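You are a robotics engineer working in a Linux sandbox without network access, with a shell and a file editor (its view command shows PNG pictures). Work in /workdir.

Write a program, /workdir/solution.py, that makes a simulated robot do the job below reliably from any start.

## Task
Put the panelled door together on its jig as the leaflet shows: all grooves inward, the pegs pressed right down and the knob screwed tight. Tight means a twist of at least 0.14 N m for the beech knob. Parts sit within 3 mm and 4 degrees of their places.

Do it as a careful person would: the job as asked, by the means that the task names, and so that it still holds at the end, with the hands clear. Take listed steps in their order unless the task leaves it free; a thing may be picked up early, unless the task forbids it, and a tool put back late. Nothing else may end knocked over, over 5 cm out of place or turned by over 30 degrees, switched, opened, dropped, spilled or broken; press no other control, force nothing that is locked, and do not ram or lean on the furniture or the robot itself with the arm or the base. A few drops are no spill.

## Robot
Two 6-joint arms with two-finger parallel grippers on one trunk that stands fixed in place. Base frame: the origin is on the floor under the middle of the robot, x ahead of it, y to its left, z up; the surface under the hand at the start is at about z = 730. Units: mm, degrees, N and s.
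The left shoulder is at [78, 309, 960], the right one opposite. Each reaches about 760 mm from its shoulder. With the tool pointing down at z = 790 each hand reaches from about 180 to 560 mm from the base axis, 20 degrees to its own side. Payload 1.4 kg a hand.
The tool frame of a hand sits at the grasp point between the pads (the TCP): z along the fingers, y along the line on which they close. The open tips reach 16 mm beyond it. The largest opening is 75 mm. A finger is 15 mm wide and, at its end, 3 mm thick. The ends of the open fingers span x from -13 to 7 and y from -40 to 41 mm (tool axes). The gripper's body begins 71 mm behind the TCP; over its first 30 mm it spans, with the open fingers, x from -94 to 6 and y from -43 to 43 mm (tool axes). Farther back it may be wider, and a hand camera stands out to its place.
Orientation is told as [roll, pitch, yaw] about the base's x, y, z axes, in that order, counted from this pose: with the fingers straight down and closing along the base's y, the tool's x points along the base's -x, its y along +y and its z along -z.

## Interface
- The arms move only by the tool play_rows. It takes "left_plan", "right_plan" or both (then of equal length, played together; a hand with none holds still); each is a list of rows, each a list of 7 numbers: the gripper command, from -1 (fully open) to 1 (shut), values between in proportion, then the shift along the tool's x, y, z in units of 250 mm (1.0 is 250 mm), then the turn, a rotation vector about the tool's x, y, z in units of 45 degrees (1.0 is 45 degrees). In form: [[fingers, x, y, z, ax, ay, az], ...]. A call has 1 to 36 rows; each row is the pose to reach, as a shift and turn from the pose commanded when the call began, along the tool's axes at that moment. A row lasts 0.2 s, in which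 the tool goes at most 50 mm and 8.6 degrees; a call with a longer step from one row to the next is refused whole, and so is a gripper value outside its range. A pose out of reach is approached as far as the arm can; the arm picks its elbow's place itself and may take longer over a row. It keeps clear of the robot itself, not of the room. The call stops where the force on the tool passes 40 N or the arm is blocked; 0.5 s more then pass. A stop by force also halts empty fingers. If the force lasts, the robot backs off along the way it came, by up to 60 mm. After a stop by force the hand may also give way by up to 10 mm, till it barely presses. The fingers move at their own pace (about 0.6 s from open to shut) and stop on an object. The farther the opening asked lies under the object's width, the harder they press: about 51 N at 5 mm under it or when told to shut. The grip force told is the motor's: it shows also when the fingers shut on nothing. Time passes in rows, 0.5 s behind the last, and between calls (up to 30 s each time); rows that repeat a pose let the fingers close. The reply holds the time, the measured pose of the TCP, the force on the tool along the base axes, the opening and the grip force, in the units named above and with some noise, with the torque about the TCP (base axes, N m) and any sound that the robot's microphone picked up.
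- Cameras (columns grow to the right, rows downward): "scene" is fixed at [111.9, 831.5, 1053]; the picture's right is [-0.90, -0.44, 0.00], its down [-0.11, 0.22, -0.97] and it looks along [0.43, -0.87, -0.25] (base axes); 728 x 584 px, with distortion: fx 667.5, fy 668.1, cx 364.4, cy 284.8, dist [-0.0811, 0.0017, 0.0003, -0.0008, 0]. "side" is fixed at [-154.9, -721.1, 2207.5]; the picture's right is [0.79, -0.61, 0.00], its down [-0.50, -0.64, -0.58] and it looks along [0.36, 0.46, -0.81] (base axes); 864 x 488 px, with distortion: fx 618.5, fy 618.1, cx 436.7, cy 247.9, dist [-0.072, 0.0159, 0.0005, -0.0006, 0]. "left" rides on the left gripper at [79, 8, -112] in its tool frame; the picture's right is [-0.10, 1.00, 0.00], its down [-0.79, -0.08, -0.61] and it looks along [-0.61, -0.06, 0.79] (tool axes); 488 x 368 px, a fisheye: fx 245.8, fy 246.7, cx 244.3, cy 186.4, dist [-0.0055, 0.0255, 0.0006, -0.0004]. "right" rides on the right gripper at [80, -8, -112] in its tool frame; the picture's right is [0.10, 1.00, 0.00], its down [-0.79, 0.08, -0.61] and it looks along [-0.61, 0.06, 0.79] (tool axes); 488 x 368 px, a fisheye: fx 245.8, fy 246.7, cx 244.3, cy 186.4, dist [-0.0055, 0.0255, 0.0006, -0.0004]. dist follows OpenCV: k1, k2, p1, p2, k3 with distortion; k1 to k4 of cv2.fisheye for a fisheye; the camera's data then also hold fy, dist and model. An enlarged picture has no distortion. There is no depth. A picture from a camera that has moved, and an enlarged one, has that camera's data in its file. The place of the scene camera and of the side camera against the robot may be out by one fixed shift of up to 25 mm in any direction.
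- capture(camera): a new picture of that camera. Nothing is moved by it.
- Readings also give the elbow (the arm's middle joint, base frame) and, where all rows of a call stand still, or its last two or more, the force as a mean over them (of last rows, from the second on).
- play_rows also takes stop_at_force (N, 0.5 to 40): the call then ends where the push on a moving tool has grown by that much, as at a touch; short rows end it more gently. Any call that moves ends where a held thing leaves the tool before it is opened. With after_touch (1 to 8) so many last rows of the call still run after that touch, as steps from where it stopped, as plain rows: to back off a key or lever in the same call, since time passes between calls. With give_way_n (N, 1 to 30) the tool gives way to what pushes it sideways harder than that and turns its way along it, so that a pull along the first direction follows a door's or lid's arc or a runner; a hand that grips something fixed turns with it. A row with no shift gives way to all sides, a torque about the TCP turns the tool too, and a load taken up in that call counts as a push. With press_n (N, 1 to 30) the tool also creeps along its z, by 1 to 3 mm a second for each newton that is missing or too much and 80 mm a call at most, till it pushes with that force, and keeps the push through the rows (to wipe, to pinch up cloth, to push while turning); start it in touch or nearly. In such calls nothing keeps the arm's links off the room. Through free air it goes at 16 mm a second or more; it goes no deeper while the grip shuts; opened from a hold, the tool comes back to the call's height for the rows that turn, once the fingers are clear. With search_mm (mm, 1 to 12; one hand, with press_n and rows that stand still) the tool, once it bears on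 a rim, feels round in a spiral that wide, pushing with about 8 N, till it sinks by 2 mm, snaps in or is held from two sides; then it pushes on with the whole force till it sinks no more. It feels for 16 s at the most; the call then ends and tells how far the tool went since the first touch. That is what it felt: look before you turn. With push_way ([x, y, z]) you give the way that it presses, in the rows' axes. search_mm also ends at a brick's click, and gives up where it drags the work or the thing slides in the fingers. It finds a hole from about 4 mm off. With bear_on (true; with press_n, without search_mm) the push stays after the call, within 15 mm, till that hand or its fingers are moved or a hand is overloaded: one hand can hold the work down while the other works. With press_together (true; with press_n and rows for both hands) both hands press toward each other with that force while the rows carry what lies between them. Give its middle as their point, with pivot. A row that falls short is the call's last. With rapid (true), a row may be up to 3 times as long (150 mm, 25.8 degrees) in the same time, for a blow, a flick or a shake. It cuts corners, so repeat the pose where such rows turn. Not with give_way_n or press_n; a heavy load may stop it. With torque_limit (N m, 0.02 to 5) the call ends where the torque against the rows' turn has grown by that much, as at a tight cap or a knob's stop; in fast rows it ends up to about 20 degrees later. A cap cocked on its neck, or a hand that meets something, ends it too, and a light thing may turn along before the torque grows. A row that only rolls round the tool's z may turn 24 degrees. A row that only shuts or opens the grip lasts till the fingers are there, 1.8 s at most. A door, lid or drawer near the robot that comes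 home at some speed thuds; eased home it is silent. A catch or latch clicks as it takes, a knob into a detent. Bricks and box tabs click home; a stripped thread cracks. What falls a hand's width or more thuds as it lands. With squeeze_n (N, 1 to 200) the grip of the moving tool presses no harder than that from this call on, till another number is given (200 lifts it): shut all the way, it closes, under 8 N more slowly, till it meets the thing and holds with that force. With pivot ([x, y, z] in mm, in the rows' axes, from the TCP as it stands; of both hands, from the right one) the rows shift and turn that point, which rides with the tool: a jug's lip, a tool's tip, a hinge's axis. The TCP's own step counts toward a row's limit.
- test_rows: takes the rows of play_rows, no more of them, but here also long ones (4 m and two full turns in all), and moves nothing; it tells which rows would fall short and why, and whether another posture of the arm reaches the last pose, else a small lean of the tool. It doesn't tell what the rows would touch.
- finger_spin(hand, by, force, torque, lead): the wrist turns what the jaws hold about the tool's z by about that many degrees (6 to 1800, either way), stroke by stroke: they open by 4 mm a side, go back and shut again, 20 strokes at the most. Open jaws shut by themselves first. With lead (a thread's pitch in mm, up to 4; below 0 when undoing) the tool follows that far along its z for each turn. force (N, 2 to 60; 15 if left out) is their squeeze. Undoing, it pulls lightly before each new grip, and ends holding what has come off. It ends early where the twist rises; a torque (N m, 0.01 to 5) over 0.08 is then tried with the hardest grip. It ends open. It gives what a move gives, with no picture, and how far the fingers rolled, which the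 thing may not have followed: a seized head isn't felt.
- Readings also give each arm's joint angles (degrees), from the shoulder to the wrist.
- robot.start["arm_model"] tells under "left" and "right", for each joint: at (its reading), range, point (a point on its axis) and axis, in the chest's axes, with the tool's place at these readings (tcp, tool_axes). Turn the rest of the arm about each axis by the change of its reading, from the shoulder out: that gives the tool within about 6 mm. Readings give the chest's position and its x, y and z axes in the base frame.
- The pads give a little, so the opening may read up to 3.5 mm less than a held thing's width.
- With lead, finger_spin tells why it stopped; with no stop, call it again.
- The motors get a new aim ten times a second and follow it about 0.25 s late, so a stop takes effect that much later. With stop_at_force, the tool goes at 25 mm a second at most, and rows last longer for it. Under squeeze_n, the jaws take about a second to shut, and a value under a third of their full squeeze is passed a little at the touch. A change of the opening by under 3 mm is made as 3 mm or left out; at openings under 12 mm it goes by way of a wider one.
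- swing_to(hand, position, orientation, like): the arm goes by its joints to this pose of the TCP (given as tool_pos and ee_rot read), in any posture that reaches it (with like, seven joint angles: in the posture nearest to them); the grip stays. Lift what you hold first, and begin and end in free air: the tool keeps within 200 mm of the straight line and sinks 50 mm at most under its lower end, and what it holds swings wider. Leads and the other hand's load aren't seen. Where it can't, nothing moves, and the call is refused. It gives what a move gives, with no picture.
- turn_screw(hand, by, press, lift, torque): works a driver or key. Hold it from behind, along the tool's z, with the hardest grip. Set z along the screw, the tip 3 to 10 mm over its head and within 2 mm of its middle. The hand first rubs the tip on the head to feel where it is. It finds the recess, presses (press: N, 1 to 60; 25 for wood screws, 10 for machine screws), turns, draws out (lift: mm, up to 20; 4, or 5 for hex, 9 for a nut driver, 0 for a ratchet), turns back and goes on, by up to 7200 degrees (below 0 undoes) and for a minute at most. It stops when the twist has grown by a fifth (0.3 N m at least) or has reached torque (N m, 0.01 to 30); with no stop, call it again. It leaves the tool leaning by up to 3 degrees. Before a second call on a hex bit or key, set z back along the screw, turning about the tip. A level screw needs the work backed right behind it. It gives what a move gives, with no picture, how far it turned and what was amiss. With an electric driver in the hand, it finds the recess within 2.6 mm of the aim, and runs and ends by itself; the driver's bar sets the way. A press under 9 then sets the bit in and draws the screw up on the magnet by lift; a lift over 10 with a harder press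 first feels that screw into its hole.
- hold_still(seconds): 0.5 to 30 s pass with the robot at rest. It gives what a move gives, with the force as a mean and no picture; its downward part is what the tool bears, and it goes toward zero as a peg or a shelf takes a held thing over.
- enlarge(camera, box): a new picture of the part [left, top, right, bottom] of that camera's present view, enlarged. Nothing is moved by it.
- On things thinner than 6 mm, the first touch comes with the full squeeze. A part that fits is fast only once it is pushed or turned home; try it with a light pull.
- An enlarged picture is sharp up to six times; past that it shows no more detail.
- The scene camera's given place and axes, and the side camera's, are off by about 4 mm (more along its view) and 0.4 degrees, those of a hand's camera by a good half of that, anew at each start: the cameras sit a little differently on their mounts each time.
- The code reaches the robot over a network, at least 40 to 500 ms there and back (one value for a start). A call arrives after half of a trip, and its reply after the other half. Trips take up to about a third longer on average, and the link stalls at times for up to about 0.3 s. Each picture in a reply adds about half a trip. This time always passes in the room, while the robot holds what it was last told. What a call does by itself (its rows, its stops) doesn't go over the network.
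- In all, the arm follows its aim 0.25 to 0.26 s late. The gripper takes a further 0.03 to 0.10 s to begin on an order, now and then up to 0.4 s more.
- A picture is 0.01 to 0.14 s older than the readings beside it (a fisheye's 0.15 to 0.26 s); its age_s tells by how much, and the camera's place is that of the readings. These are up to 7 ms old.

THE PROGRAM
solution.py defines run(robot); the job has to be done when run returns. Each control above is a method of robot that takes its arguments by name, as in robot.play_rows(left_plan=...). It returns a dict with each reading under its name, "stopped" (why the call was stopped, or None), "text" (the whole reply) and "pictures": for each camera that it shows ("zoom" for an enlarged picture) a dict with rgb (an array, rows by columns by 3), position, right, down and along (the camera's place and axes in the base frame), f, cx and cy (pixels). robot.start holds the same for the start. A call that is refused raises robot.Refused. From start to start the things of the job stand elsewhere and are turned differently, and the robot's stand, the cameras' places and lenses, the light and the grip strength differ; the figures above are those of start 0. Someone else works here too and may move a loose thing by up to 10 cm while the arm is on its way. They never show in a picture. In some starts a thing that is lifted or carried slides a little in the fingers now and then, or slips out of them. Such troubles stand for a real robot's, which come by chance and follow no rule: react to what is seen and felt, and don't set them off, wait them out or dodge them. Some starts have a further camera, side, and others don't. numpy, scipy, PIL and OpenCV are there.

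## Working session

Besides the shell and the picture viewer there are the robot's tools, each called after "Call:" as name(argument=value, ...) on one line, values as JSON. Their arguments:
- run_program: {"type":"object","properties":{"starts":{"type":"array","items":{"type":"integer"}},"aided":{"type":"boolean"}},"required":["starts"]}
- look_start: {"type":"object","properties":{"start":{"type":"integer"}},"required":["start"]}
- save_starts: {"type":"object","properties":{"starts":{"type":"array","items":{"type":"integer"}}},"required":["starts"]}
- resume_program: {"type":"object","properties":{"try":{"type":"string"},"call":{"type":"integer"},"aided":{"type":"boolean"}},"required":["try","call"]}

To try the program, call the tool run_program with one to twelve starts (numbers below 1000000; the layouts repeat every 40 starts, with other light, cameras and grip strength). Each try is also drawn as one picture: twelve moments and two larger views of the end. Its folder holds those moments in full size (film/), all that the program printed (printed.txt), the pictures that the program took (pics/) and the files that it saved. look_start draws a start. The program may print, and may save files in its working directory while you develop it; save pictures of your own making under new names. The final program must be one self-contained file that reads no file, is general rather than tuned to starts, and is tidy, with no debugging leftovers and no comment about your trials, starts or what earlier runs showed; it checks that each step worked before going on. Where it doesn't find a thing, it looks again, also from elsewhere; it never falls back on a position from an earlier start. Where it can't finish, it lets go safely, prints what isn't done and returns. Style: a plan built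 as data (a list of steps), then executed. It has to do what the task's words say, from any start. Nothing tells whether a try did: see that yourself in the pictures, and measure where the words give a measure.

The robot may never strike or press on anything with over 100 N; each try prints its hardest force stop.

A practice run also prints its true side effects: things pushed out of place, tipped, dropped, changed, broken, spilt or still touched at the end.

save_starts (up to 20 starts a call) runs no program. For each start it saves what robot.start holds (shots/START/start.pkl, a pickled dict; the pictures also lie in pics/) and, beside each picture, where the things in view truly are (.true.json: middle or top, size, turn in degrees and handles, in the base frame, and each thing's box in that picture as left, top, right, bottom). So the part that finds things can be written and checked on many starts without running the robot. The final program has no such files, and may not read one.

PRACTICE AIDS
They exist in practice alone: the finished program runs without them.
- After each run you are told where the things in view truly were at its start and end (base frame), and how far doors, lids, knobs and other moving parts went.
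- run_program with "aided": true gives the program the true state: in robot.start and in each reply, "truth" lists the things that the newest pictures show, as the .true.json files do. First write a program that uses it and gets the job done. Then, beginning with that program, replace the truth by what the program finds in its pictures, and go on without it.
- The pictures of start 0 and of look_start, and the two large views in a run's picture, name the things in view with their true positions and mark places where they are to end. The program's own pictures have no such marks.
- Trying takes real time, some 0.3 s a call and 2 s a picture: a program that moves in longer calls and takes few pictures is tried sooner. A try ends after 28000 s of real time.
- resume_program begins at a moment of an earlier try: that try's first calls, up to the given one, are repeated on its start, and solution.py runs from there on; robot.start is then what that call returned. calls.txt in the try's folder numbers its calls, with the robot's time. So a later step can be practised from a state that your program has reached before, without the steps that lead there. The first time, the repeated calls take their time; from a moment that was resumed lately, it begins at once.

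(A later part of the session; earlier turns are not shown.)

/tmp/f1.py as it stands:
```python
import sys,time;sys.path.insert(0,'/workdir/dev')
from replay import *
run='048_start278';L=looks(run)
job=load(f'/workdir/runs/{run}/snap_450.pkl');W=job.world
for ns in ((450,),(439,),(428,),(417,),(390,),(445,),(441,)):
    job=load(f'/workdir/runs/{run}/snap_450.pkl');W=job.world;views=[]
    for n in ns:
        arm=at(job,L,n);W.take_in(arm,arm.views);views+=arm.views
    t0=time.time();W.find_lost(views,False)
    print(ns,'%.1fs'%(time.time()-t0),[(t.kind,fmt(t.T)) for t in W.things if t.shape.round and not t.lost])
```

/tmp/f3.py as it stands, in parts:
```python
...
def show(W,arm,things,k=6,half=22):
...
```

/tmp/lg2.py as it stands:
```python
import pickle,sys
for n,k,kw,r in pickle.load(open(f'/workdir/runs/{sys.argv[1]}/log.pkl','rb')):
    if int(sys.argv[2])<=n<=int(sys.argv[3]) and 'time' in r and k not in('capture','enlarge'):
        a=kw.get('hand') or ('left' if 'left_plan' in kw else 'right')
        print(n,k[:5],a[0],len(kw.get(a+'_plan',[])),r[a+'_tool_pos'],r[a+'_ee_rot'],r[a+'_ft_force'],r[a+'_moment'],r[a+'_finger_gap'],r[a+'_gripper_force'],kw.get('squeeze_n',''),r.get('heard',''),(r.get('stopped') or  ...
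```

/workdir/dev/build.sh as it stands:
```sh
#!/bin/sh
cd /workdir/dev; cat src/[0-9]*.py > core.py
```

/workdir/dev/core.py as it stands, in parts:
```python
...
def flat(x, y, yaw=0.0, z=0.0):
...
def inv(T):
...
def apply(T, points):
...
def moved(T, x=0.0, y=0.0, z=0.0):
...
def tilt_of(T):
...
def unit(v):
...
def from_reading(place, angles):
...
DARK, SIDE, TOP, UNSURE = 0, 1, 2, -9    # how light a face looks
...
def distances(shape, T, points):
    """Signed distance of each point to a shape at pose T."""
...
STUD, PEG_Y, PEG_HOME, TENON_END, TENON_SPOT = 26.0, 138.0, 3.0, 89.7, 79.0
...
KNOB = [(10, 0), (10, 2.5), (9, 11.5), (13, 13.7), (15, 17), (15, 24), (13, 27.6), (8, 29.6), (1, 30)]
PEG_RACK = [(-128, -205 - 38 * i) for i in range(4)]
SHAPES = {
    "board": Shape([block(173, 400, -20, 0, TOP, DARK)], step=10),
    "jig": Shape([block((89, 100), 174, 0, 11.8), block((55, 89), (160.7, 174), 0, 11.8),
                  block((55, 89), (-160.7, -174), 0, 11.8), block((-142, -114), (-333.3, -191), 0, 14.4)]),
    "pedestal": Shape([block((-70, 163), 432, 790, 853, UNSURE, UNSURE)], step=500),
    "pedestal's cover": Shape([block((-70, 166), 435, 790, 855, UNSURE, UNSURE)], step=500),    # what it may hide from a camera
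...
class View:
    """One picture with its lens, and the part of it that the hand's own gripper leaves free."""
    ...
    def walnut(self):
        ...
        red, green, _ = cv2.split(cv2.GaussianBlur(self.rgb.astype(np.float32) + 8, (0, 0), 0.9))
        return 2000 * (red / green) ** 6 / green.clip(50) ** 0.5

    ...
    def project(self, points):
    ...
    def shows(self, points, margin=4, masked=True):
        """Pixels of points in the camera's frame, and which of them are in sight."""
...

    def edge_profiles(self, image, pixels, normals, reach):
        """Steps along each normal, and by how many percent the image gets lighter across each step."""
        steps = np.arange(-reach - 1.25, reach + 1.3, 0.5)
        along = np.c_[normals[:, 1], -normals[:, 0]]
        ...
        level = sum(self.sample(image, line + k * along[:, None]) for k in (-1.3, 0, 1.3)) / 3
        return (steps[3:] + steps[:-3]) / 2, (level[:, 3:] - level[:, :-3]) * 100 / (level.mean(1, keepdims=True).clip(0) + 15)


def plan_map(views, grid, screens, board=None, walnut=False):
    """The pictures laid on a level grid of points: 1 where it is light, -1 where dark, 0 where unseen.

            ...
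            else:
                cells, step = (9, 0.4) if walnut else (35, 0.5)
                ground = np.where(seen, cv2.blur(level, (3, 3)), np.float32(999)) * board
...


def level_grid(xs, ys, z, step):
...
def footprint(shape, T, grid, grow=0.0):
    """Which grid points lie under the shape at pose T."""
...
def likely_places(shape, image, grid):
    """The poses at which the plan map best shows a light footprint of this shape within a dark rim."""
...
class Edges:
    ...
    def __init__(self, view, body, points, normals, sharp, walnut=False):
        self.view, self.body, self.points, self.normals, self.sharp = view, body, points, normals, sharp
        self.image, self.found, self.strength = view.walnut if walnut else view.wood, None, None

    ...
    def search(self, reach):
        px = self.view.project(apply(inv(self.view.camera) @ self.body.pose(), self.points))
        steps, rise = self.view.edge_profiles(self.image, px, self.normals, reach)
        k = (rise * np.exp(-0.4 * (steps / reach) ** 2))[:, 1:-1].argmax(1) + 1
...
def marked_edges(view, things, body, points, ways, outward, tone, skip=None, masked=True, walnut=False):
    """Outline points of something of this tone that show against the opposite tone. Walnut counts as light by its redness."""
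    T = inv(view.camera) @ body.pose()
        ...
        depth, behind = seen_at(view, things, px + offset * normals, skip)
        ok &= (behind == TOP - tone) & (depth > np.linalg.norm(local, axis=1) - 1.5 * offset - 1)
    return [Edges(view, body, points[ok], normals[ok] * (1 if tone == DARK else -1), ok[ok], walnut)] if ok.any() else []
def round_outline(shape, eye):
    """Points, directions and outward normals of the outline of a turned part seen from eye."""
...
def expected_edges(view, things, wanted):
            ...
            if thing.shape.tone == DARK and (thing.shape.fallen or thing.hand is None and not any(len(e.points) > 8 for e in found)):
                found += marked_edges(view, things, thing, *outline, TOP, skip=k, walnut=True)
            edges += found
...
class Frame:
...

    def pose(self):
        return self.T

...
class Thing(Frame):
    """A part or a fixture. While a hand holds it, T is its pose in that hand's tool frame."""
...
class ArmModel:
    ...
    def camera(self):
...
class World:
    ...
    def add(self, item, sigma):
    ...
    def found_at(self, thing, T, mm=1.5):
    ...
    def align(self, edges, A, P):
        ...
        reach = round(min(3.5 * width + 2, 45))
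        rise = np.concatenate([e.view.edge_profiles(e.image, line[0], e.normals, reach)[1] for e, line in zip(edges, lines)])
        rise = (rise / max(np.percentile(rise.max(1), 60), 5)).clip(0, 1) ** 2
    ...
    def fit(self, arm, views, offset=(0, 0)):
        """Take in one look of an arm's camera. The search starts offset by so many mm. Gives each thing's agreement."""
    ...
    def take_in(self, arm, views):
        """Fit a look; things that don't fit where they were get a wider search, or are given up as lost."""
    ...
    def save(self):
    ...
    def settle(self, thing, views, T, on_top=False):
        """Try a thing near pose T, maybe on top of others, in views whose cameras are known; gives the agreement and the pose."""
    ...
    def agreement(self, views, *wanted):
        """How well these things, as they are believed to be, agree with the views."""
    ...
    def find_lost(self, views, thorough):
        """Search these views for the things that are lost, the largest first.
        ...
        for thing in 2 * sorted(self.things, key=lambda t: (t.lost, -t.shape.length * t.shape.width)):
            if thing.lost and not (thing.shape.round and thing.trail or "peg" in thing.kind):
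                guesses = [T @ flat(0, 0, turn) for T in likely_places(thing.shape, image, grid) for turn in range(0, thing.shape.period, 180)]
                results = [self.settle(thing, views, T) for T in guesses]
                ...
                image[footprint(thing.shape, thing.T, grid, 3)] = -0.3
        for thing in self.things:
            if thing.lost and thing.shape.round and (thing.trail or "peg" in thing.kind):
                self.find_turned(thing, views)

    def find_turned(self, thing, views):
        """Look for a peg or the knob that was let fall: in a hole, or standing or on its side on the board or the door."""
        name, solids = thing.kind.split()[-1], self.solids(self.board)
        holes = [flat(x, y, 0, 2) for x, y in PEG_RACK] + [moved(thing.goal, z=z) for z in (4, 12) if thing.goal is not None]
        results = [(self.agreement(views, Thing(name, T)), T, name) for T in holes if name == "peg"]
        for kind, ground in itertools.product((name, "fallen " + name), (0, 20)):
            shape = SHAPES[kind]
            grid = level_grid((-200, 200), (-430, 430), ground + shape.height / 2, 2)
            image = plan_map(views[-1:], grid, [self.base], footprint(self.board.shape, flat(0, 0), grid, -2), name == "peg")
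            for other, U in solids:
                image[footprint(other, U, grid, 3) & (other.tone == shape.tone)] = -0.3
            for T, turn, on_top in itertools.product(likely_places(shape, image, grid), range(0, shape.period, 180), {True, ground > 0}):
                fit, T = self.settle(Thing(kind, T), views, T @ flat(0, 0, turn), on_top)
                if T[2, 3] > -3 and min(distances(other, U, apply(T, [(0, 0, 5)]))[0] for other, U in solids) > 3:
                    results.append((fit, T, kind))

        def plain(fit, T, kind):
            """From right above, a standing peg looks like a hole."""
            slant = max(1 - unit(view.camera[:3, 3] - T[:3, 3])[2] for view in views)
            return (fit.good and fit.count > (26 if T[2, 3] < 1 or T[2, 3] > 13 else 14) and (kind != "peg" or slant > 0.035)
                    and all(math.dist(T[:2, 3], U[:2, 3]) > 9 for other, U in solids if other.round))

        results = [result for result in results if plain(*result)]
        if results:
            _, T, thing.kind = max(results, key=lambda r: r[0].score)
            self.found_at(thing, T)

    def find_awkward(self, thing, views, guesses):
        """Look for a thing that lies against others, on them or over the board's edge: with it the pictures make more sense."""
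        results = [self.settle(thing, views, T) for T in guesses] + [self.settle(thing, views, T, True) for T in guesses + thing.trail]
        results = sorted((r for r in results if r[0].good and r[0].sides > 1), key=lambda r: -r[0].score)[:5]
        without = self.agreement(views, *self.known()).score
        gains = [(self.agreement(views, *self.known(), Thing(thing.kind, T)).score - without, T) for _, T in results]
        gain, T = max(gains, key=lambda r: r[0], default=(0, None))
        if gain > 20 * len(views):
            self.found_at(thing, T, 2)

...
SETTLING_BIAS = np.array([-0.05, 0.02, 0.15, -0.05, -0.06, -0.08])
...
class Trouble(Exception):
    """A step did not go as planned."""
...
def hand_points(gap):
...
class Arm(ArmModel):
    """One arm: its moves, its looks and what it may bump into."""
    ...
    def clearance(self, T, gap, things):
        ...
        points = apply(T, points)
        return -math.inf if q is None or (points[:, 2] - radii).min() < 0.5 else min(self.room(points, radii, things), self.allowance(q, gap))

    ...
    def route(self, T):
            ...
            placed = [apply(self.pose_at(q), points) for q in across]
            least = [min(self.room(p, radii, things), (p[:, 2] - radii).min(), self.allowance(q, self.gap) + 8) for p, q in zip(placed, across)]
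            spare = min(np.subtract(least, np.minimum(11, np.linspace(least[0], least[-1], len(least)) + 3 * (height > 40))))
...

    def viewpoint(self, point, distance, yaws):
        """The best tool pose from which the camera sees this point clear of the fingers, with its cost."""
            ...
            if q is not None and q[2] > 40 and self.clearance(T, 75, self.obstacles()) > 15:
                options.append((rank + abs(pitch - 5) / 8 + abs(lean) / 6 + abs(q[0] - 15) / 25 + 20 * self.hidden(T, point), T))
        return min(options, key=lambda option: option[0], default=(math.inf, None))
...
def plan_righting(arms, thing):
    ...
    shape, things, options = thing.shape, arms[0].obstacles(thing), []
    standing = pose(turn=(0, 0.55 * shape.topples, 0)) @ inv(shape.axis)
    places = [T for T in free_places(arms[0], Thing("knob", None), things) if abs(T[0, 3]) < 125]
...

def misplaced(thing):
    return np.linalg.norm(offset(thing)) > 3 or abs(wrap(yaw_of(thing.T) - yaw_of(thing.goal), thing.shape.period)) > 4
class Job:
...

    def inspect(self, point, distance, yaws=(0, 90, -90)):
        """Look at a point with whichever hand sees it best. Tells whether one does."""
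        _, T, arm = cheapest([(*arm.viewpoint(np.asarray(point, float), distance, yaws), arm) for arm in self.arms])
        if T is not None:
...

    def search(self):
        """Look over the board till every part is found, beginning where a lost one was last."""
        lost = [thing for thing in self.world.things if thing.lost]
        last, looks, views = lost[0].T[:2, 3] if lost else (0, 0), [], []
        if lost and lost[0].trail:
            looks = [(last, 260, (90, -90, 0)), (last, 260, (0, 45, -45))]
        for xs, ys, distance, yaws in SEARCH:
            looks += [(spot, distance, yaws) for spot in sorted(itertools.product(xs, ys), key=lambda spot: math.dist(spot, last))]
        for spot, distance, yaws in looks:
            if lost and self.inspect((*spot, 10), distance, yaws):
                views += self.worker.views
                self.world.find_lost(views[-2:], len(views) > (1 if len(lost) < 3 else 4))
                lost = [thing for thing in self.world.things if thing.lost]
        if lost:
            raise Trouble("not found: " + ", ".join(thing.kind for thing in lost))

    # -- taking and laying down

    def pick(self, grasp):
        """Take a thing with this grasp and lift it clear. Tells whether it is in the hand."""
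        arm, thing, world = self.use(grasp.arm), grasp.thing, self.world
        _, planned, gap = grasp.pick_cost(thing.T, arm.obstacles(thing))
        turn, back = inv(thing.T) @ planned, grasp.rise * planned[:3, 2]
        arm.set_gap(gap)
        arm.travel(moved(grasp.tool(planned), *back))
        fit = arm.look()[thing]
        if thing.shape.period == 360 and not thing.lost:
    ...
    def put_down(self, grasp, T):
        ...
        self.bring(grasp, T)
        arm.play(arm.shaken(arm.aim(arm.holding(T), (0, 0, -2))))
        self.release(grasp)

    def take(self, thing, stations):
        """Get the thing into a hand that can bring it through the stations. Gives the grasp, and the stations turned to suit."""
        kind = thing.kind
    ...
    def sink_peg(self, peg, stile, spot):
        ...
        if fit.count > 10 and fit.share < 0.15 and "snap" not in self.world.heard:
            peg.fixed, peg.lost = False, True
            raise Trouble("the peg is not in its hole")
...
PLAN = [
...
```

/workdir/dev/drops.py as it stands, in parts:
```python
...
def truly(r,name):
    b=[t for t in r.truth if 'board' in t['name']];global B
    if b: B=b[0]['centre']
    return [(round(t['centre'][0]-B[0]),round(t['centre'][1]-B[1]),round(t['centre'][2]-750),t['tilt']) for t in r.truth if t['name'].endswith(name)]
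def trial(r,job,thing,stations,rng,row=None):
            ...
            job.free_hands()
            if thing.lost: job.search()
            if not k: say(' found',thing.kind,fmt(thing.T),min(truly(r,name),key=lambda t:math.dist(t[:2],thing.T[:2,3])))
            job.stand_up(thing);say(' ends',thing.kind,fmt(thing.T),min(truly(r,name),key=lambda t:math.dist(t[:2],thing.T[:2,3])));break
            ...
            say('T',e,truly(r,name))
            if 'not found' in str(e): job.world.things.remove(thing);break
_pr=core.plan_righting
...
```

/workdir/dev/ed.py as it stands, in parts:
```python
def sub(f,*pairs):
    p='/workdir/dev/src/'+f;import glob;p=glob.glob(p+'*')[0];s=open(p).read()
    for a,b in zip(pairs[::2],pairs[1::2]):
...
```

```bash
cd /workdir; python3 /tmp/lg2.py 050_start253 52 58;python3 /tmp/lg2.py 050_start253 69 75; echo; python3 /tmp/lg2.py 049_start255 37 43; grep -n "dropped\|found\|righting\|ends\|fallen" runs/050_start272/trace.txt | sed 's/corr \[[^]]*\]//' | cut -c1-150 | sed -n 1,22p; ls runs/050_start253/film
```

```text
53 play_ r 36 [292.7, 10.2, 811.0] [-4.8, -59.3, 66.0] [0.3, 0.5, 0.5] [0.01, 0.03, 0.01] 8.6 49.4   
54 play_ r 1 [292.6, 10.4, 811.2] [-4.8, -59.3, 66.1] [0.3, 0.5, -0.3] [0.03, 0.01, 0.01] 8.6 49.6   
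55 play_ r 11 [289.9, 7.6, 801.7] [-3.7, -58.8, 65.1] [-1.0, -1.2, 2.8] [-0.01, 0.05, -0.01] 8.6 49.5   
56 play_ r 2 [290.0, 7.9, 802.3] [-3.9, -58.9, 65.3] [0.3, 0.0, 0.3] [-0.02, -0.02, -0.01] 8.6 49.8   
57 play_ r 2 [289.8, 8.0, 802.4] [-4.0, -58.9, 65.3] [-0.6, -0.1, -0.8] [0.06, -0.02, -0.02] 29.6 0.0 200  
58 play_ r 11 [289.9, 7.1, 835.5] [-3.8, -58.6, 65.2] [0.1, 0.8, -0.3] [0.02, -0.01, 0.02] 29.6 0.0   
70 play_ l 36 [304.7, 13.7, 793.3] [5.0, -52.2, -66.4] [0.0, -0.6, 1.4] [0.01, 0.0, -0.02] 8.8 50.5   
71 play_ l 3 [305.7, 13.2, 786.9] [5.0, -52.5, -66.4] [-0.8, -0.1, -0.6] [-0.02, -0.02, 0.0] 8.8 50.0   
72 play_ l 11 [303.5, 15.6, 777.6] [4.3, -52.2, -65.8] [-0.5, 0.9, 2.2] [0.01, 0.05, 0.01] 8.8 50.0   
73 play_ l 2 [303.5, 14.7, 778.1] [4.3, -52.3, -65.9] [0.2, -0.1, 1.2] [-0.01, -0.02, -0.01] 8.8 50.0   
74 play_ l 2 [303.7, 14.9, 778.1] [4.3, -52.3, -65.8] [0.0, 0.4, 1.0] [0.0, -0.03, -0.02] 29.8 0.1 200  
75 play_ l 11 [304.4, 13.1, 813.5] [4.5, -52.6, -66.1] [0.2, 0.6, -1.3] [-0.01, -0.03, 0.0] 29.8 0.0   

38 play_ r 36 [330.7, 51.0, 807.3] [9.0, -55.9, 35.8] [0.5, 0.0, 0.3] [0.03, 0.03, 0.03] 8.4 52.2   
39 play_ r 3 [331.4, 51.8, 801.6] [9.1, -56.2, 35.7] [0.1, -0.6, -0.3] [0.0, -0.01, 0.03] 8.4 52.0   
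40 play_ r 11 [330.5, 49.2, 792.8] [8.2, -56.0, 36.6] [-1.1, -1.4, 3.7] [-0.03, 0.01, -0.02] 8.6 52.2   
41 play_ r 2 [330.5, 50.0, 793.4] [8.3, -56.2, 36.6] [-0.1, 0.5, -0.7] [-0.01, 0.0, 0.0] 8.6 52.3   
42 play_ r 2 [330.3, 50.2, 793.5] [8.3, -56.2, 36.7] [-0.9, -0.5, -0.6] [0.01, 0.02, 0.01] 29.6 0.1 200  
43 play_ r 11 [330.3, 50.2, 828.8] [8.3, -56.4, 36.7] [0.4, -1.0, -1.0] [0.01, 0.0, 0.0] 29.6 0.0   
14:[27 127s]  found fallen peg (-75.7 59.4 0.0|0.0 0.0 163.1) (-76, 59, 5, 90)
15:[27 127s] righting at [-90.  55.   0.] from (-75.7 59.4 0.0|0.0 0.0 163.1)
16:[27 127s] > pick fallen peg right off8 tilt28
23:[51 219s]  ends peg (-93.4 53.7 0.0|0.0 0.0 -0.1) (-93, 53, 17, 0)
29:[65 270s]  found fallen peg (-9.4 -20.7 0.0|0.0 0.0 172.0) (-10, -21, 5, 90)
30:[65 270s] righting at [0. 0. 0.] from (-9.4 -20.7 0.0|0.0 0.0 172.0)
31:[65 270s] > pick fallen peg right off8 tilt-40
37:[84 346s]  ends peg (-6.0 209.9 8.8|37.0 -0.9 -1.0) (-2, -2, 17, 0)
53:[118 472s] righting at [  -0. -110.    0.] from (158.1 -241.7 12.4|0.0 0.0 90.6)
00_0s.png
01_90s.png
02_161s.png
03_273s.png
04_459s.png
05_655s.png
06_1014s.png
07_1338s.png
08_1661s.png
09_2061s.png
10_2421s.png
11_2943s.png
```

```bash
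cd /workdir; cat > /tmp/e1.py <<'EOF'
import sys;sys.path.insert(0,'/workdir/dev')
from ed import *
sub('3','''that show against the opposite tone. Walnut counts as light by its redness."""''','''that show against the opposite tone. Walnut shows by its redness against all."""''',
'ok &= (behind == TOP - tone) & (depth','ok &= (walnut | (behind == TOP - tone)) & (depth',
'found += marked_edges(view, things, thing, *outline, TOP','found = marked_edges(view, things, thing, *outline, TOP')
between('4','        def plain(','        results = [result','''        def plain(fit, T, kind):
            """It has to show most of its outline, and from aside: from right above, a standing peg looks like a hole."""
            eye = views[-1].camera[:3, 3]
            shown = self.agreement(views[-1:], Thing(kind, T)).count / len(round_outline(SHAPES[kind], apply(inv(T), eye))[0])
            return (shown > (0.4 if any(T is hole for hole in holes) else 0.75)
                    and (kind != name or tilt_of(T) < 10) and (kind != "peg" or unit(eye - T[:3, 3])[2] < 0.97)
                    and all(math.dist(T[:2, 3], U[:2, 3]) > 9 for other, U in solids if other.round))

''')
sub('4','if plain(*result)]','if result[0].good and plain(*result)]')
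EOF
python3 /tmp/e1.py && sh dev/build.sh
cat > /tmp/f4.py <<'EOF'
import sys,time,re;sys.path.insert(0,'/workdir/dev')
from replay import *
def cases(run,snap,name='peg',zmin=120):
    L=looks(run);log={n:r for n,k,kw,r in pickle.load(open(f'/workdir/runs/{run}/log.pkl','rb'))}
    B=[t['centre'] for r in log.values() for t in r.get('truth') or [] if 'board' in t['name']]
    B=B[0] if B else np.add([t['centre'] for r in log.values() for t in r.get('truth') or [] if 'hinge' in t['name']][0],(-69,0,0))
    for n in L:
        a,r,fs=L[n]
        if n<=snap or r[a+'_tool_pos'][2]<750+zmin: continue
        tr=[(t['centre'][0]-B[0],t['centre'][1]-B[1],t['centre'][2]-750,t['tilt']) for t in log[n].get('truth',[]) if t['name'].endswith(name)]
        yield n,L,tr
def test(run,snap,ns=None,name='peg',first=None):
    for n,L,tr in cases(run,snap if first is None else first,name):
        if ns and n not in ns: continue
        job=load(f'/workdir/runs/{run}/snap_{snap}.pkl');W=job.world
        if run[:3]=='050' :
            for t in W.things:
                if t.lost: W.found_at(t,[flat(*l[1:]) for l in dbg.LAYOUT if l[0]==t.kind and not any(o.kind==t.kind and not o.lost and math.dist(o.T[:2,3],l[1:3])<9 for o in W.things)][0],1)
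        t=[t for t in W.things if t.kind.endswith(name)][0];t.lost=True;t.hand=None;t.trail=[flat(0,0)]
        if name=='knob': [p for p in W.things if p.kind=='peg'][0].lost=True
        arm=at(job,L,n);W.fit(arm,arm.views);W.take_in(arm,arm.views);W.find_turned(t,arm.views)
        tr=[x for x in tr if name=='knob' or abs(x[0]+128)>1];d=min([math.dist(x[:2],t.T[:2,3]) for x in tr],default=999)
        px=[arm.views[0].shows(apply(inv(arm.camera()),[x[:3]]))[1][0] for x in tr]
        print(n,'lost' if t.lost else 'ok' if d<4 else 'FALSE',end='')
        print('' if not t.lost and d<4 else (f' {t.kind}{fmt(t.T)}' if not t.lost else '')+str([np.round(x).astype(int).tolist() for x,p in zip(tr,px) if p]),end='; ')
    print()
if __name__=='__main__':
    test('050_start253',6,range(20,640))
    test('050_start272',0+int(sorted(int(f.split('_')[-1][:-4]) for f in glob.glob('/workdir/runs/050_start272/snap_*'))[-1]),range(20,640))
EOF
ls runs/050_start272/snap* runs/050_start253/snap*; OMP_NUM_THREADS=1 python3 /tmp/f4.py
```

```text
runs/050_start253/snap_0.pkl
runs/050_start253/snap_6.pkl
runs/050_start272/snap_0.pkl
28 ok; 60 ok; 78 ok; 94 ok; 113 ok; 129 ok; 147 ok; 164 ok; 183 ok; 200 lost[[-36, -5, 17, 0]]; 202 lost[[-36, -5, 17, 0]]; 205 lost[]; 208 lost[[-36, -5, 17, 0]]; 222 lost[[-36, -5, 17, 0]]; 224 FALSE fallen peg(-143.3 -241.4 26.4|-20.1 -29.2 145.9)[[-36, -5, 17, 0]]; 227 lost[]; 229 lost[]; 232 lost[]; 250 lost[[-36, -5, 17, 0]]; 252 lost[[-36, -5, 17, 0]]; 255 lost[]; 257 lost[]; 260 lost[]; 273 lost[[-36, -5, 17, 0]]; 275 lost[[-36, -5, 17, 0]]; 277 lost[[-36, -5, 17, 0]]; 279 lost[[-36, -5, 17, 0]]; 282 lost[]; 284 lost[]; 287 lost[]; 300 lost[]; 302 lost[[-36, -5, 17, 0]]; 304 lost[[-36, -5, 17, 0]]; 306 lost[[-36, -5, 17, 0]]; 309 lost[]; 311 lost[];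 314 lost[]; 316 lost[]; 318 lost[[-36, -5, 17, 0]]; 320 ok; 323 lost[]; 325 ok; 339 ok; 357 ok; 373 ok; 389 ok; 405 ok; 422 ok; 440 ok; 447 lost[]; 450 lost[]; 453 lost[]; 456 lost[]; 459 FALSE peg(-128.3 -31.9 0.0|0.0 0.0 -0.1)[]; 474 ok; 506 ok; 523 ok; 539 ok; 555 ok; 573 ok; 590 ok; 605 ok; 621 FALSE fallen peg(11.2 -39.0 0.0|0.0 0.0 46.4)[[8, -43, 5, 90]]; 638 FALSE peg(0.2 -49.4 0.0|0.0 0.0 -0.3)[[-2, -54, 17, 0]]; 
27 ok; 47 lost[[-93, 53, 17, 0]]; 49 lost[[-93, 53, 17, 0]]; 51 FALSE peg(-97.1 52.4 0.0|0.0 0.0 1.2)[[-93, 53, 17, 0]]; 65 ok; 82 lost[[-2, -2, 17, 0]]; 84 lost[[-2, -2, 17, 0]]; 108 lost[]; 110 ok; 112 lost[]; 115 lost[[-2, -2, 17, 0]]; 118 lost[[-2, -2, 17, 0]]; 
```

```bash
cd /workdir; cat > /tmp/f5.py <<'EOF'
import sys;sys.path.insert(0,'/tmp')
from f4 import *
import f3
for run,snap,ns,p in (('050_start253',6,(200,202,208,273,320),(-36,-5)),('050_start253',6,(459,),(-128.3,-31.9)),('050_start272',0,(47,49),(-93,53))):
    L=looks(run)
    for n in ns:
        job=load(f'/workdir/runs/{run}/snap_{snap}.pkl');W=job.world
        if not snap: W.base.T=inv(flat(485,5,0,750))
        for t in W.things:
            if t.lost: W.found_at(t,[flat(*l[1:]) for l in dbg.LAYOUT if l[0]==t.kind and not any(o.kind==t.kind and not o.lost and math.dist(o.T[:2,3],l[1:3])<9 for o in W.things)][0],1)
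        arm=at(job,L,n);W.fit(arm,arm.views);W.take_in(arm,arm.views);print(n,round(unit(arm.camera()[:3,3]-(*p,0))[2],3),end=' ')
        f3.show(W,arm,[Thing('peg',flat(*p))],4,20)
dbg.save(np.hstack(f3.out),'/tmp/s.png')
EOF
OMP_NUM_THREADS=1 python3 /tmp/f5.py
```

```text
200 0.978 47 0.77 2 0.68
202 0.998 47 1.0 3 1.0
208 0.971 37 0.62 2 0.65
273 0.614 26 0.0 2 0.0
320 0.913 47 0.79 2 0.58
459 0.903 47 0.83 2 0.7
47 0.999 47 0.96 2 0.95
49 0.98 47 0.77 3 0.63
```

View /tmp/s.png

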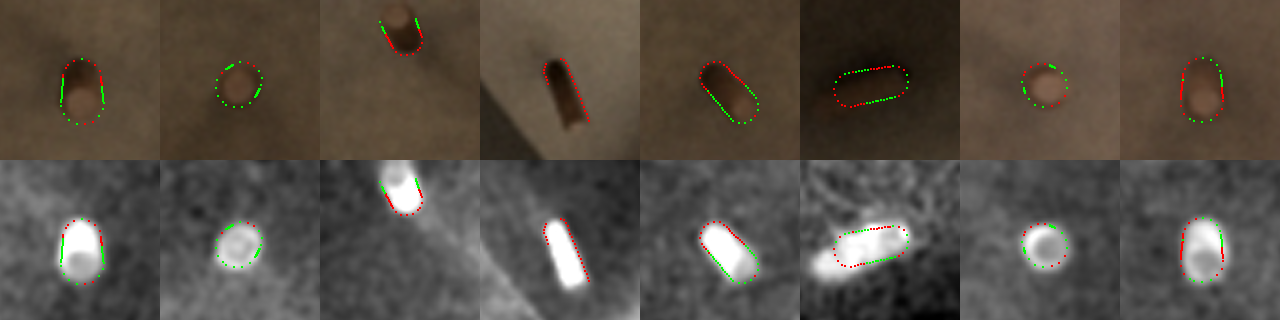

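```bash
cd /workdir; cat > /tmp/e1.py <<'EOF'
import sys;sys.path.insert(0,'/workdir/dev')
from ed import *
sub('3','return 2000 * (red / green) ** 6 / green.clip(50) ** 0.5','return 1000 * (red / green) ** 2 / green.clip(50) ** 0.17','(9, 0.4)','(9, 0.135)',
'''    def edge_profiles(self, image, pixels, normals, reach):
        """Steps along each normal, and by how many percent the image gets lighter across each step."""
''','''    def edge_profiles(self, pixels, normals, reach, walnut):
        """Steps along each normal, and by how many percent the picture gets lighter, or redder, across each step."""
        image, percent = (self.walnut, 300) if walnut else (self.wood, 100)
''','* 100 / (level.mean','* percent / (level.mean',
'self.image, self.found, self.strength = view.walnut if walnut else view.wood, None, None','self.walnut, self.found, self.strength = walnut, None, None',
'edge_profiles(self.image, px, self.normals, reach)','edge_profiles(px, self.normals, reach, self.walnut)')
sub('4','edge_profiles(e.image, line[0], e.normals, reach)','edge_profiles(line[0], e.normals, reach, e.walnut)',
'''            """It has to show most of its outline, and from aside: from right above, a standing peg looks like a hole."""''',
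'''            """It has to show most of its outline. From right above, a hole looks like a standing peg."""''',
'''            return (shown > (0.4 if any(T is hole for hole in holes) else 0.75)
                    and (kind != name or tilt_of(T) < 10) and (kind != "peg" or unit(eye - T[:3, 3])[2] < 0.97)
''','''            near = any(math.dist(T[:2, 3], hole[:2]) < 12 for hole in PEG_RACK + DOOR_HOLES) and kind == "peg"
            return (shown > (0.4 if near else 0.75) and (kind != name or tilt_of(T) < 10) and not (near and unit(eye - T[:3, 3])[2] > 0.96)
''','''max(results, key=lambda r: r[0].score)
            self.found_at(thing, T)''','''max(results, key=lambda r: r[0].score)
            self.found_at(thing, T, 2.5)''')
sub('2','for i in range(4)]\n','for i in range(4)]\nDOOR_HOLES = list(itertools.product((-90, 66), (-PEG_Y, PEG_Y)))\n')
EOF
python3 /tmp/e1.py && sh dev/build.sh; OMP_NUM_THREADS=1 python3 /tmp/f4.py | sed 's/[0-9]* lost\[\]; //g'; OMP_NUM_THREADS=1 python3 /tmp/f1.py
```

```text
28 ok; 60 ok; 78 ok; 94 ok; 113 ok; 129 ok; 147 ok; 164 ok; 183 ok; 200 ok; 202 ok; 208 lost[[-36, -5, 17, 0]]; 222 lost[[-36, -5, 17, 0]]; 224 FALSE fallen peg(-143.3 -241.5 26.2|-18.5 -30.0 148.0)[[-36, -5, 17, 0]]; 229 FALSE peg(-17.3 224.7 12.4|-0.0 -0.1 0.2)[]; 250 lost[[-36, -5, 17, 0]]; 252 lost[[-36, -5, 17, 0]]; 257 FALSE peg(-16.5 224.4 12.1|0.2 -0.1 1.3)[]; 273 lost[[-36, -5, 17, 0]]; 275 lost[[-36, -5, 17, 0]]; 277 FALSE peg(-126.5 -206.5 14.4|0.0 0.0 -0.2)[[-36, -5, 17, 0]]; 279 lost[[-36, -5, 17, 0]]; 284 FALSE peg(-17.4 224.0 12.2|0.0 -0.1 -0.3)[]; 302 lost[[-36, -5, 17, 0]]; 304 lost[[-36, -5, 17, 0]]; 306 FALSE peg(-36.7 -0.6 0.0|0.0 0.0 0.8)[[-36, -5, 17, 0]]; 311 FALSE peg(-17.6 224.0 12.2|0.2 -0.1 -0.1)[]; 318 lost[[-36, -5, 17, 0]]; 320 ok; 325 ok;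 339 ok; 357 ok; 373 ok; 389 ok; 405 ok; 422 ok; 440 ok; 453 FALSE peg(-17.6 223.7 12.4|0.0 -0.4 0.8)[]; 459 FALSE fallen peg(-127.4 -42.7 0.0|0.0 0.0 99.5)[]; 474 FALSE peg(-119.2 -53.4 0.0|0.0 0.0 0.1)[[-120, -41, 5, 90]]; 506 ok; 523 ok; 539 ok; 555 ok; 573 ok; 590 ok; 605 ok; 621 FALSE fallen peg(11.1 -39.0 0.0|0.0 0.0 46.1)[[8, -43, 5, 90]]; 638 FALSE peg(-0.0 -49.2 0.0|0.0 0.0 -1.4)[[-2, -54, 17, 0]]; 
27 ok; 47 lost[[-93, 53, 17, 0]]; 49 ok; 51 ok; 65 ok; 82 ok; 84 ok; 110 ok; 115 lost[[-2, -2, 17, 0]]; 118 lost[[-2, -2, 17, 0]]; 
(450,) 9.5s [('knob', '(-77.9 -314.7 0.0|0.0 0.0 0.5)'), ('fallen peg', '(-78.2 -213.3 0.0|0.0 0.0 42.2)'), ('fallen peg', '(-115.2 -282.8 13.5|-0.7 -0.7 90.0)'), ('fallen peg', '(-29.3 -252.9 0.0|0.0 0.0 24.4)')]
(439,) 9.2s [('knob', '(-78.1 -314.1 0.0|0.0 0.0 -1.4)'), ('fallen peg', '(-30.2 -253.4 0.0|0.0 0.0 24.0)')]
(428,) 9.3s [('fallen peg', '(-30.3 -253.5 0.0|0.0 0.0 23.4)'), ('fallen peg', '(-77.9 -213.2 0.0|0.0 0.0 43.3)')]
(417,) 8.7s [('fallen peg', '(-78.0 -213.2 0.0|0.0 0.0 42.0)')]
(390,) 8.1s [('fallen peg', '(-74.5 32.7 19.5|0.4 0.3 37.2)')]
(445,) 8.2s [('fallen peg', '(-75.7 32.6 19.6|-0.2 0.0 39.2)')]
(441,) 8.5s [('fallen peg', '(-76.3 32.7 18.9|-0.2 -0.3 40.7)')]
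```

```bash
cd /workdir; cat > /tmp/e1.py <<'EOF'
import sys;sys.path.insert(0,'/workdir/dev')
from ed import *
between('4','    def find_turned(','    def find_awkward(','''    def find_turned(self, thing, views):
        """Look for a peg or the knob that was let fall: in a hole, or standing or on its side on the board or the door.

        It is found once it shows plainly in two views. Tells whether it shows in the last one, and thing.T then tells where.
        """
        name, solids = thing.kind.split()[-1], self.solids(self.board)
        holes = [flat(x, y, 0, 2) for x, y in PEG_RACK] + [moved(thing.goal, z=z) for z in (4, 12) if thing.goal is not None]
        trials = [(Thing(name, T), 0.4) for T in holes if name == "peg"]
        for kind, ground in itertools.product((name, "fallen " + name), (0, 20)):
            shape = SHAPES[kind]
            grid = level_grid((-200, 200), (-430, 430), ground + shape.height / 2, 2)
            image = plan_map(views[-1:], grid, [self.base], footprint(self.board.shape, flat(0, 0), grid, -2), name == "peg")
            for other, U in solids:
                image[footprint(other, U, grid, 3) & (other.tone == shape.tone)] = -0.3
            for T, turn, on_top in itertools.product(likely_places(shape, image, grid), range(0, shape.period, 180), {True, ground > 0}):
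                _, T = self.settle(Thing(kind, T), views, T @ flat(0, 0, turn), on_top)
                free = min(distances(other, U, apply(T, [(0, 0, 5)]))[0] for other, U in solids) > 3
                if free and T[2, 3] > -3 and (shape.fallen or tilt_of(T) < 10):
                    trials.append((Thing(kind, T), 0.75))

        def score(trial, part, view):
            """Nothing unless that part of its outline is in sight and agrees."""
            fit, outline = self.agreement([view], trial), round_outline(trial.shape, apply(inv(trial.T), view.camera[:3, 3]))[0]
            return max(fit.score, 0) * (fit.good and fit.count > part * len(outline))

        results = [([score(trial, part, view) for view in views], trial) for trial, part in trials
                   if all(math.dist(trial.T[:2, 3], U[:2, 3]) > 9 for other, U in solids if other.round)]
        scores, trial = max(results, key=lambda r: (r[0][-1] > 0, min(r[0]) > 0, sum(r[0])), default=([0], None))
        if len(scores) > 1 and min(scores) > 0:
            thing.kind = trial.kind
            self.found_at(thing, trial.T, 2)
        elif scores[-1] > 0:
            thing.T = trial.T
        return scores[-1] > 0

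''')
sub('4','''            if thing.lost and not (thing.shape.round and thing.trail or "peg" in thing.kind):
''','''            if thing.lost and not thing.tumbled():
''','''        for thing in self.things:
            if thing.lost and thing.shape.round and (thing.trail or "peg" in thing.kind):
                self.find_turned(thing, views)
''','','''    def pose(self):
        return self.T if self.hand''','''    def tumbled(self):
        """Whether it is a peg or the knob that is lost and may have fallen over."""
        return self.lost and self.shape.round and bool(self.trail)

    def pose(self):
        return self.T if self.hand''')
sub('2','DOOR_HOLES = list(itertools.product((-90, 66), (-PEG_Y, PEG_Y)))\n','')
sub('5','def viewpoint(self, point, distance, yaws):','def viewpoint(self, point, distance, yaws, best_pitch=5):','abs(pitch - 5) / 8','abs(pitch - best_pitch) / 8')
sub('7','''    def inspect(self, point, distance, yaws=(0, 90, -90)):''','''    def inspect(self, point, distance, yaws=(0, 90, -90), pitch=5):''','distance, yaws), arm) for arm','distance, yaws, pitch), arm) for arm',
'peg.fixed, peg.lost = False, True','peg.fixed, peg.lost, peg.trail = False, True, [peg.T]')
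between('7','    def search(self):','    # -- taking','''    def search(self):
        """Look over the board till every part is found, beginning where a lost one was last."""
        for thing in filter(Thing.tumbled, self.world.things):
            self.search_turned(thing)
        lost = [thing for thing in self.world.things if thing.lost]
        views = []
        for spot, distance, yaws in looks_for(lost[0]) if lost else ():
            if lost and self.inspect((*spot, 10), distance, yaws):
                views += self.worker.views
                self.world.find_lost(views[-2:], len(views) > (1 if len(lost) < 3 else 4))
                lost = [thing for thing in self.world.things if thing.lost]
        if lost:
            raise Trouble("not found: " + ", ".join(thing.kind for thing in lost))

    def search_turned(self, thing):
        """Search for a peg or the knob. The looks are slanted, so that a peg differs from a hole, and each find gets more of them."""
        for spot, distance, yaws in looks_for(thing):
            if thing.lost and self.inspect((*spot, 10), distance - 30, yaws, -12):
                first = self.worker.views
                for yaws in ((0, -45), (45, 90), (-90, -45)) if self.world.find_turned(thing, first) else ():
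                    if thing.lost and self.inspect(thing.T[:3, 3], 200, yaws, -12):
                        self.world.find_turned(thing, first + self.worker.views)
        if thing.lost:
            raise Trouble(f"the {thing.kind} was not found")

''')
sub('7','''def misplaced(''','''def looks_for(thing):
    """Where to look for a lost thing, the likeliest spots first: spot, the camera's distance and the hand's yaws."""
    last = thing.T[:2, 3]
    looks = [(last, 260, (90, -90, 0)), (last, 260, (0, 45, -45))] if thing.trail else []
    for xs, ys, distance, yaws in SEARCH:
        looks += [(spot, distance, yaws) for spot in sorted(itertools.product(xs, ys), key=lambda spot: math.dist(spot, last))]
    return looks


def misplaced(''')
sub('4','            if thing.lost and not thing.tumbled():\n','            if thing.lost:\n')
EOF
python3 /tmp/e1.py && sh dev/build.sh
python3 - <<'EOF'
p='/workdir/dev/drops.py';s=open(p).read()
s=s.replace("    b=[t for t in r.truth if 'board' in t['name']];global B\n    if b: B=b[0]['centre']\n","    b=[t for t in r.truth if 'board' in t['name']];h=[t for t in r.truth if 'hinge' in t['name']];global B\n    if b or h: B=b[0]['centre'] if b else np.add(h[0]['centre'],(-69,0,0))\n")
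s=s.replace("if 'not found' in str(e): job.world.things.remove(thing);break","if 'not found' in str(e) or k==1: raise")
s+='''
def probe(r,job,name):
    """Log the true tilt around each call while a fallen thing is being stood up."""
    play=core.Arm.send
    def send(a,steps,**o):
        play(a,steps,**o);t=a.load
        if t is not None and t.shape.fallen and tilt_of(t.pose())>60:
            r.capture(camera=a.name);U=t.pose()@t.shape.axis
            say('  up',len(steps),'model',round(tilt_of(U),1),U[:3,3].round(1),'true',min(truly(r,name),key=lambda x:math.dist(x[:2],U[:2,3])),a.gap)
    core.Arm.send=send
'''
open(p,'w').write(s)
EOF
cat > solution.py <<'EOF'
import sys;sys.path.insert(0,'/workdir/dev')
from drops import *
def run(robot):
    r=tap(robot,0);job=Job(r);rng=np.random.default_rng(int(robot.start['left_tool_pos'][0]*10));use_tumble();truly(r,'peg')
    try:
        for p in PLAN[:2]: job.attempt(*p)
        snap(job);probe(r,job,'peg')
        peg=[t for t in job.world.things if t.kind=='peg'][0];knob=job.part('knob')
        drop=__import__('drops').drop;drop(job,peg,None,rng,None);job.search();say(peg.kind,fmt(peg.T))
        with contextlib.suppress(Trouble): job.stand_up(peg)
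        snap(job)
    finally: finish()
EOF
```

```text
(no output)
```

Call:
run_program(starts=[253], aided=true)

```text
start 253: the program ran to its end; ended at 234 s after 70 calls; force stops 0; side effects: none; picture: runs/051_start253/film.png
truly, at the start (base frame, mm): knob stile middle [482.0, 5.0, 766.0], turned -90.0 degrees; end rail middle [397.0, 227.0, 760.0], turned -90.0 degrees; end rail middle [397.0, 367.0, 760.0], turned -90.0 degrees; middle rail middle [397.0, 297.0, 760.0], turned -90.0 degrees; long muntin middle [259.0, 295.0, 760.0], turned -90.0 degrees; short muntin middle [197.0, 275.0, 760.0], turned -90.0 degrees; long panel middle [463.0, -280.0, 759.0], turned -90.0 degrees; short panel middle [287.0, -227.0, 759.0], turned -90.0 degrees; long panel middle [376.0, -280.0, 759.0], turned -90.0 degrees; short panel middle [287.0, -344.0, 759.0], turned -90.0 degrees; walnut peg middle [207.0, -200.0, 769.0], turned -90.0 degrees; walnut peg middle [207.0, -238.0, 769.0], turned -90.0 degrees; walnut peg middle [207.0, -276.0, 769.0], turned -90.0 degrees; walnut peg middle [207.0, -314.0, 769.0], turned -90.0 degrees; beech knob middle [207.0, -367.0, 765.0], turned -90.0 degrees; door jig board middle [335.0, 5.0, 747.0], turned -90.0 degrees
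truly, at the end (base frame, mm): knob stile middle [482.0, 5.0, 766.0], turned -90.0 degrees; end rail middle [397.0, 227.0, 760.0], turned -90.0 degrees; end rail middle [397.0, 367.0, 760.0], turned -90.0 degrees; middle rail middle [397.0, 297.0, 760.0], turned -90.0 degrees; long muntin middle [259.0, 295.0, 760.0], turned -90.0 degrees; short muntin middle [197.0, 275.0, 760.0], turned -90.0 degrees; long panel middle [463.0, -280.0, 759.0], turned -90.0 degrees; short panel middle [287.0, -227.0, 759.0], turned -90.0 degrees; long panel middle [376.0, -280.0, 759.0], turned -90.0 degrees; short panel middle [287.0, -344.0, 759.0], turned -90.0 degrees; walnut peg middle [302.0, 2.0, 767.0], turned 157.0 degrees; walnut peg middle [207.0, -238.0, 769.0], turned -90.0 degrees; walnut peg middle [207.0, -276.0, 769.0], turned -90.0 degrees; walnut peg middle [207.0, -314.0, 769.0], turned -90.0 degrees; beech knob middle [207.0, -367.0, 765.0], turned -90.0 degrees; door jig board middle [335.0, 5.0, 747.0], turned -90.0 degrees
[31 121s] fallen peg (-40.9 -31.8 0.0|0.0 0.0 142.0)
[56 199s]   up 36 model 7.3 [-30.9   0.3   8.2] true (-30, 2, 26, 6) 8.4
[58 200s]   up 1 model 7.0 [-29.8   0.8   9.3] true (-29, 2, 27, 6) 8.4
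[60 204s]   up 11 model 7.6 [-33.5  -1.8  -0.9] true (-32, -2, 17, 11) 8.6
[62 206s]   up 2 model 7.2 [-32.5  -0.6   0.8] true (-31, -1, 18, 10) 8.6
[64 208s]   up 2 model 7.2 [-32.4  -0.4   1. ] true (-33, -3, 17, 0) 29.6
real 242 s 0@0 1@6
```

```bash
cd /workdir; cat > /tmp/f6.py <<'EOF'
import sys;sys.path.insert(0,'/workdir/dev')
from harness import *
out=[]
for s in (0,3,7):
    st=pickle.load(open(f'/workdir/shots/{s}/start.pkl','rb'));v=View(st['pictures']['scene'])
    T=from_reading(st['left_tool_pos'],st['left_ee_rot']);k=3
    im=cv2.resize((255*(v.rgb/255.)**.6).astype(np.uint8),None,fx=k,fy=k,interpolation=cv2.INTER_CUBIC)
    P=lambda p:(v.project(apply(inv(v.given)@T,p))*k+1).round().astype(int)
    a=np.linspace(0,6.28,40);pts=np.c_[79+28*np.cos(a),8+0*a,-118+28*np.sin(a)]
    for q in np.r_[P(pts),P([(79,8,-112)]),P(hand_points(75)[0][:-5])]: cv2.circle(im,tuple(map(int,q)),1,(0,255,0),-1)
    c=P([(10,0,-80)])[0].clip(220,(728*k-220,584*k-330));out.append(im[c[1]-220:c[1]+330,c[0]-220:c[0]+220])
dbg.save(np.hstack(out),'/tmp/s.png')
EOF
python3 /tmp/f6.py
```

```text
(no output)
```

View /tmp/s.png

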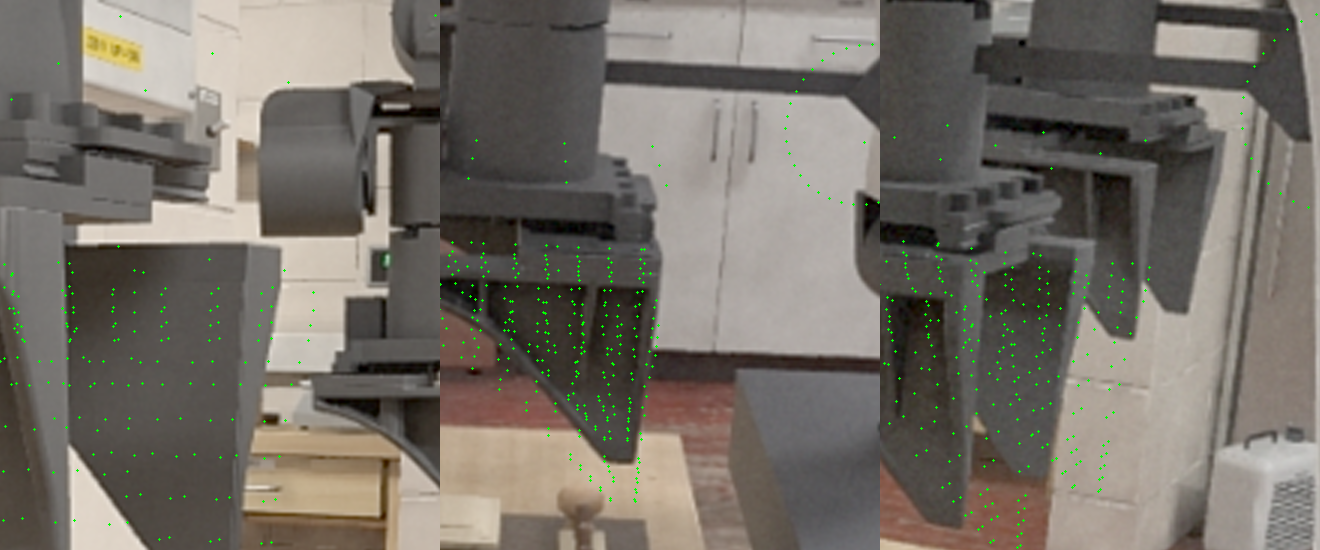

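```bash
cd /workdir; sed -i 's/P(\[(10,0,-80)\])/P([(70,0,-100)])/; s/for s in (0,3,7)/for s in (3,7,11)/; s/c\[1\]+330/c[1]+180/;s/k=3$/k=3/' /tmp/f6.py; python3 /tmp/f6.py
```

```text
(no output)
```

View /tmp/s.png

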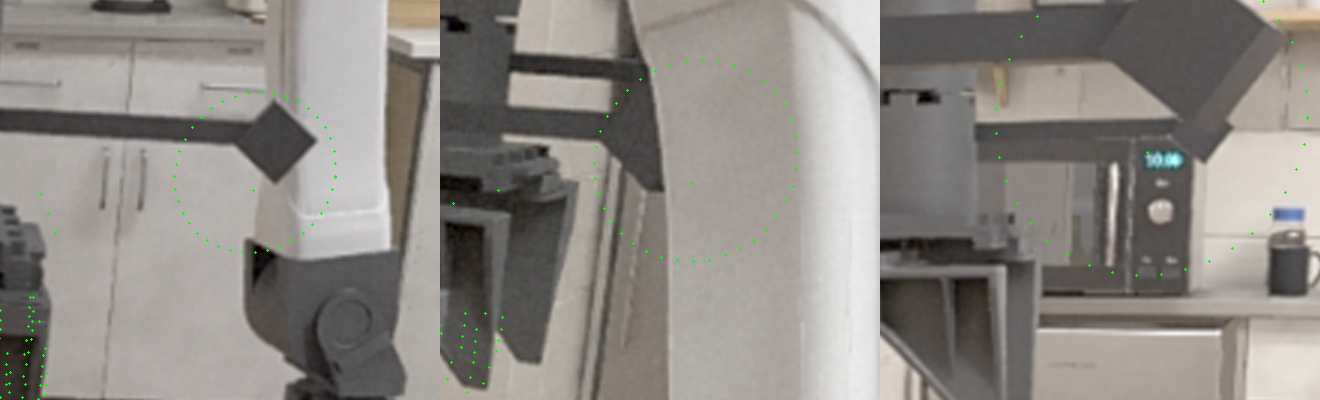

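```bash
cd /workdir; cat > /tmp/e1.py <<'EOF'
import sys;sys.path.insert(0,'/workdir/dev')
from ed import *
sub('5','(points[:, 2] - radii).min() < 0.5','(points[:, 2] - 0.65 * radii).min() < 0.5','(p[:, 2] - radii).min(),','(p[:, 2] - 0.65 * radii).min(),')
sub('6','0.55 * shape.topples','0.25 * shape.topples')
sub('7','''            arm.play(arm.shaken(arm.aim(arm.holding(T), (0, 0, -2))))
            arm.play([arm.q - SETTLING_BIAS] * 2)
            arm.set_gap(grasp.gap, squeeze_n=200)
            arm.load = None
''','''            arm.settle(arm.holding(moved(T, z=4)), tries=1)
            arm.slide(arm.holding(moved(T, z=-1)), 1)
            arm.load = None
            arm.set_gap(grasp.gap, squeeze_n=200)
''')
EOF
python3 /tmp/e1.py && sh dev/build.sh
cat > solution.py <<'EOF'
import sys;sys.path.insert(0,'/workdir/dev')
from drops import *
def run(robot):
    r=tap(robot,0);job=Job(r);rng=np.random.default_rng(int(robot.start['left_tool_pos'][0]*10));use_tumble(box=(-130,20,-130,130))
    with contextlib.suppress(NameError): truly(r,'peg')
    try:
        for p in PLAN[:2]: job.attempt(*p)
        snap(job)
        peg=[t for t in job.world.things if t.kind=='peg'][0];knob=job.part('knob')
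        for t in (peg,peg,knob,peg): trial(r,job,t,None,rng)
    except Trouble as e: say('TROUBLE',e)
    finally: snap(job);finish()
EOF
```

```text
(no output)
```

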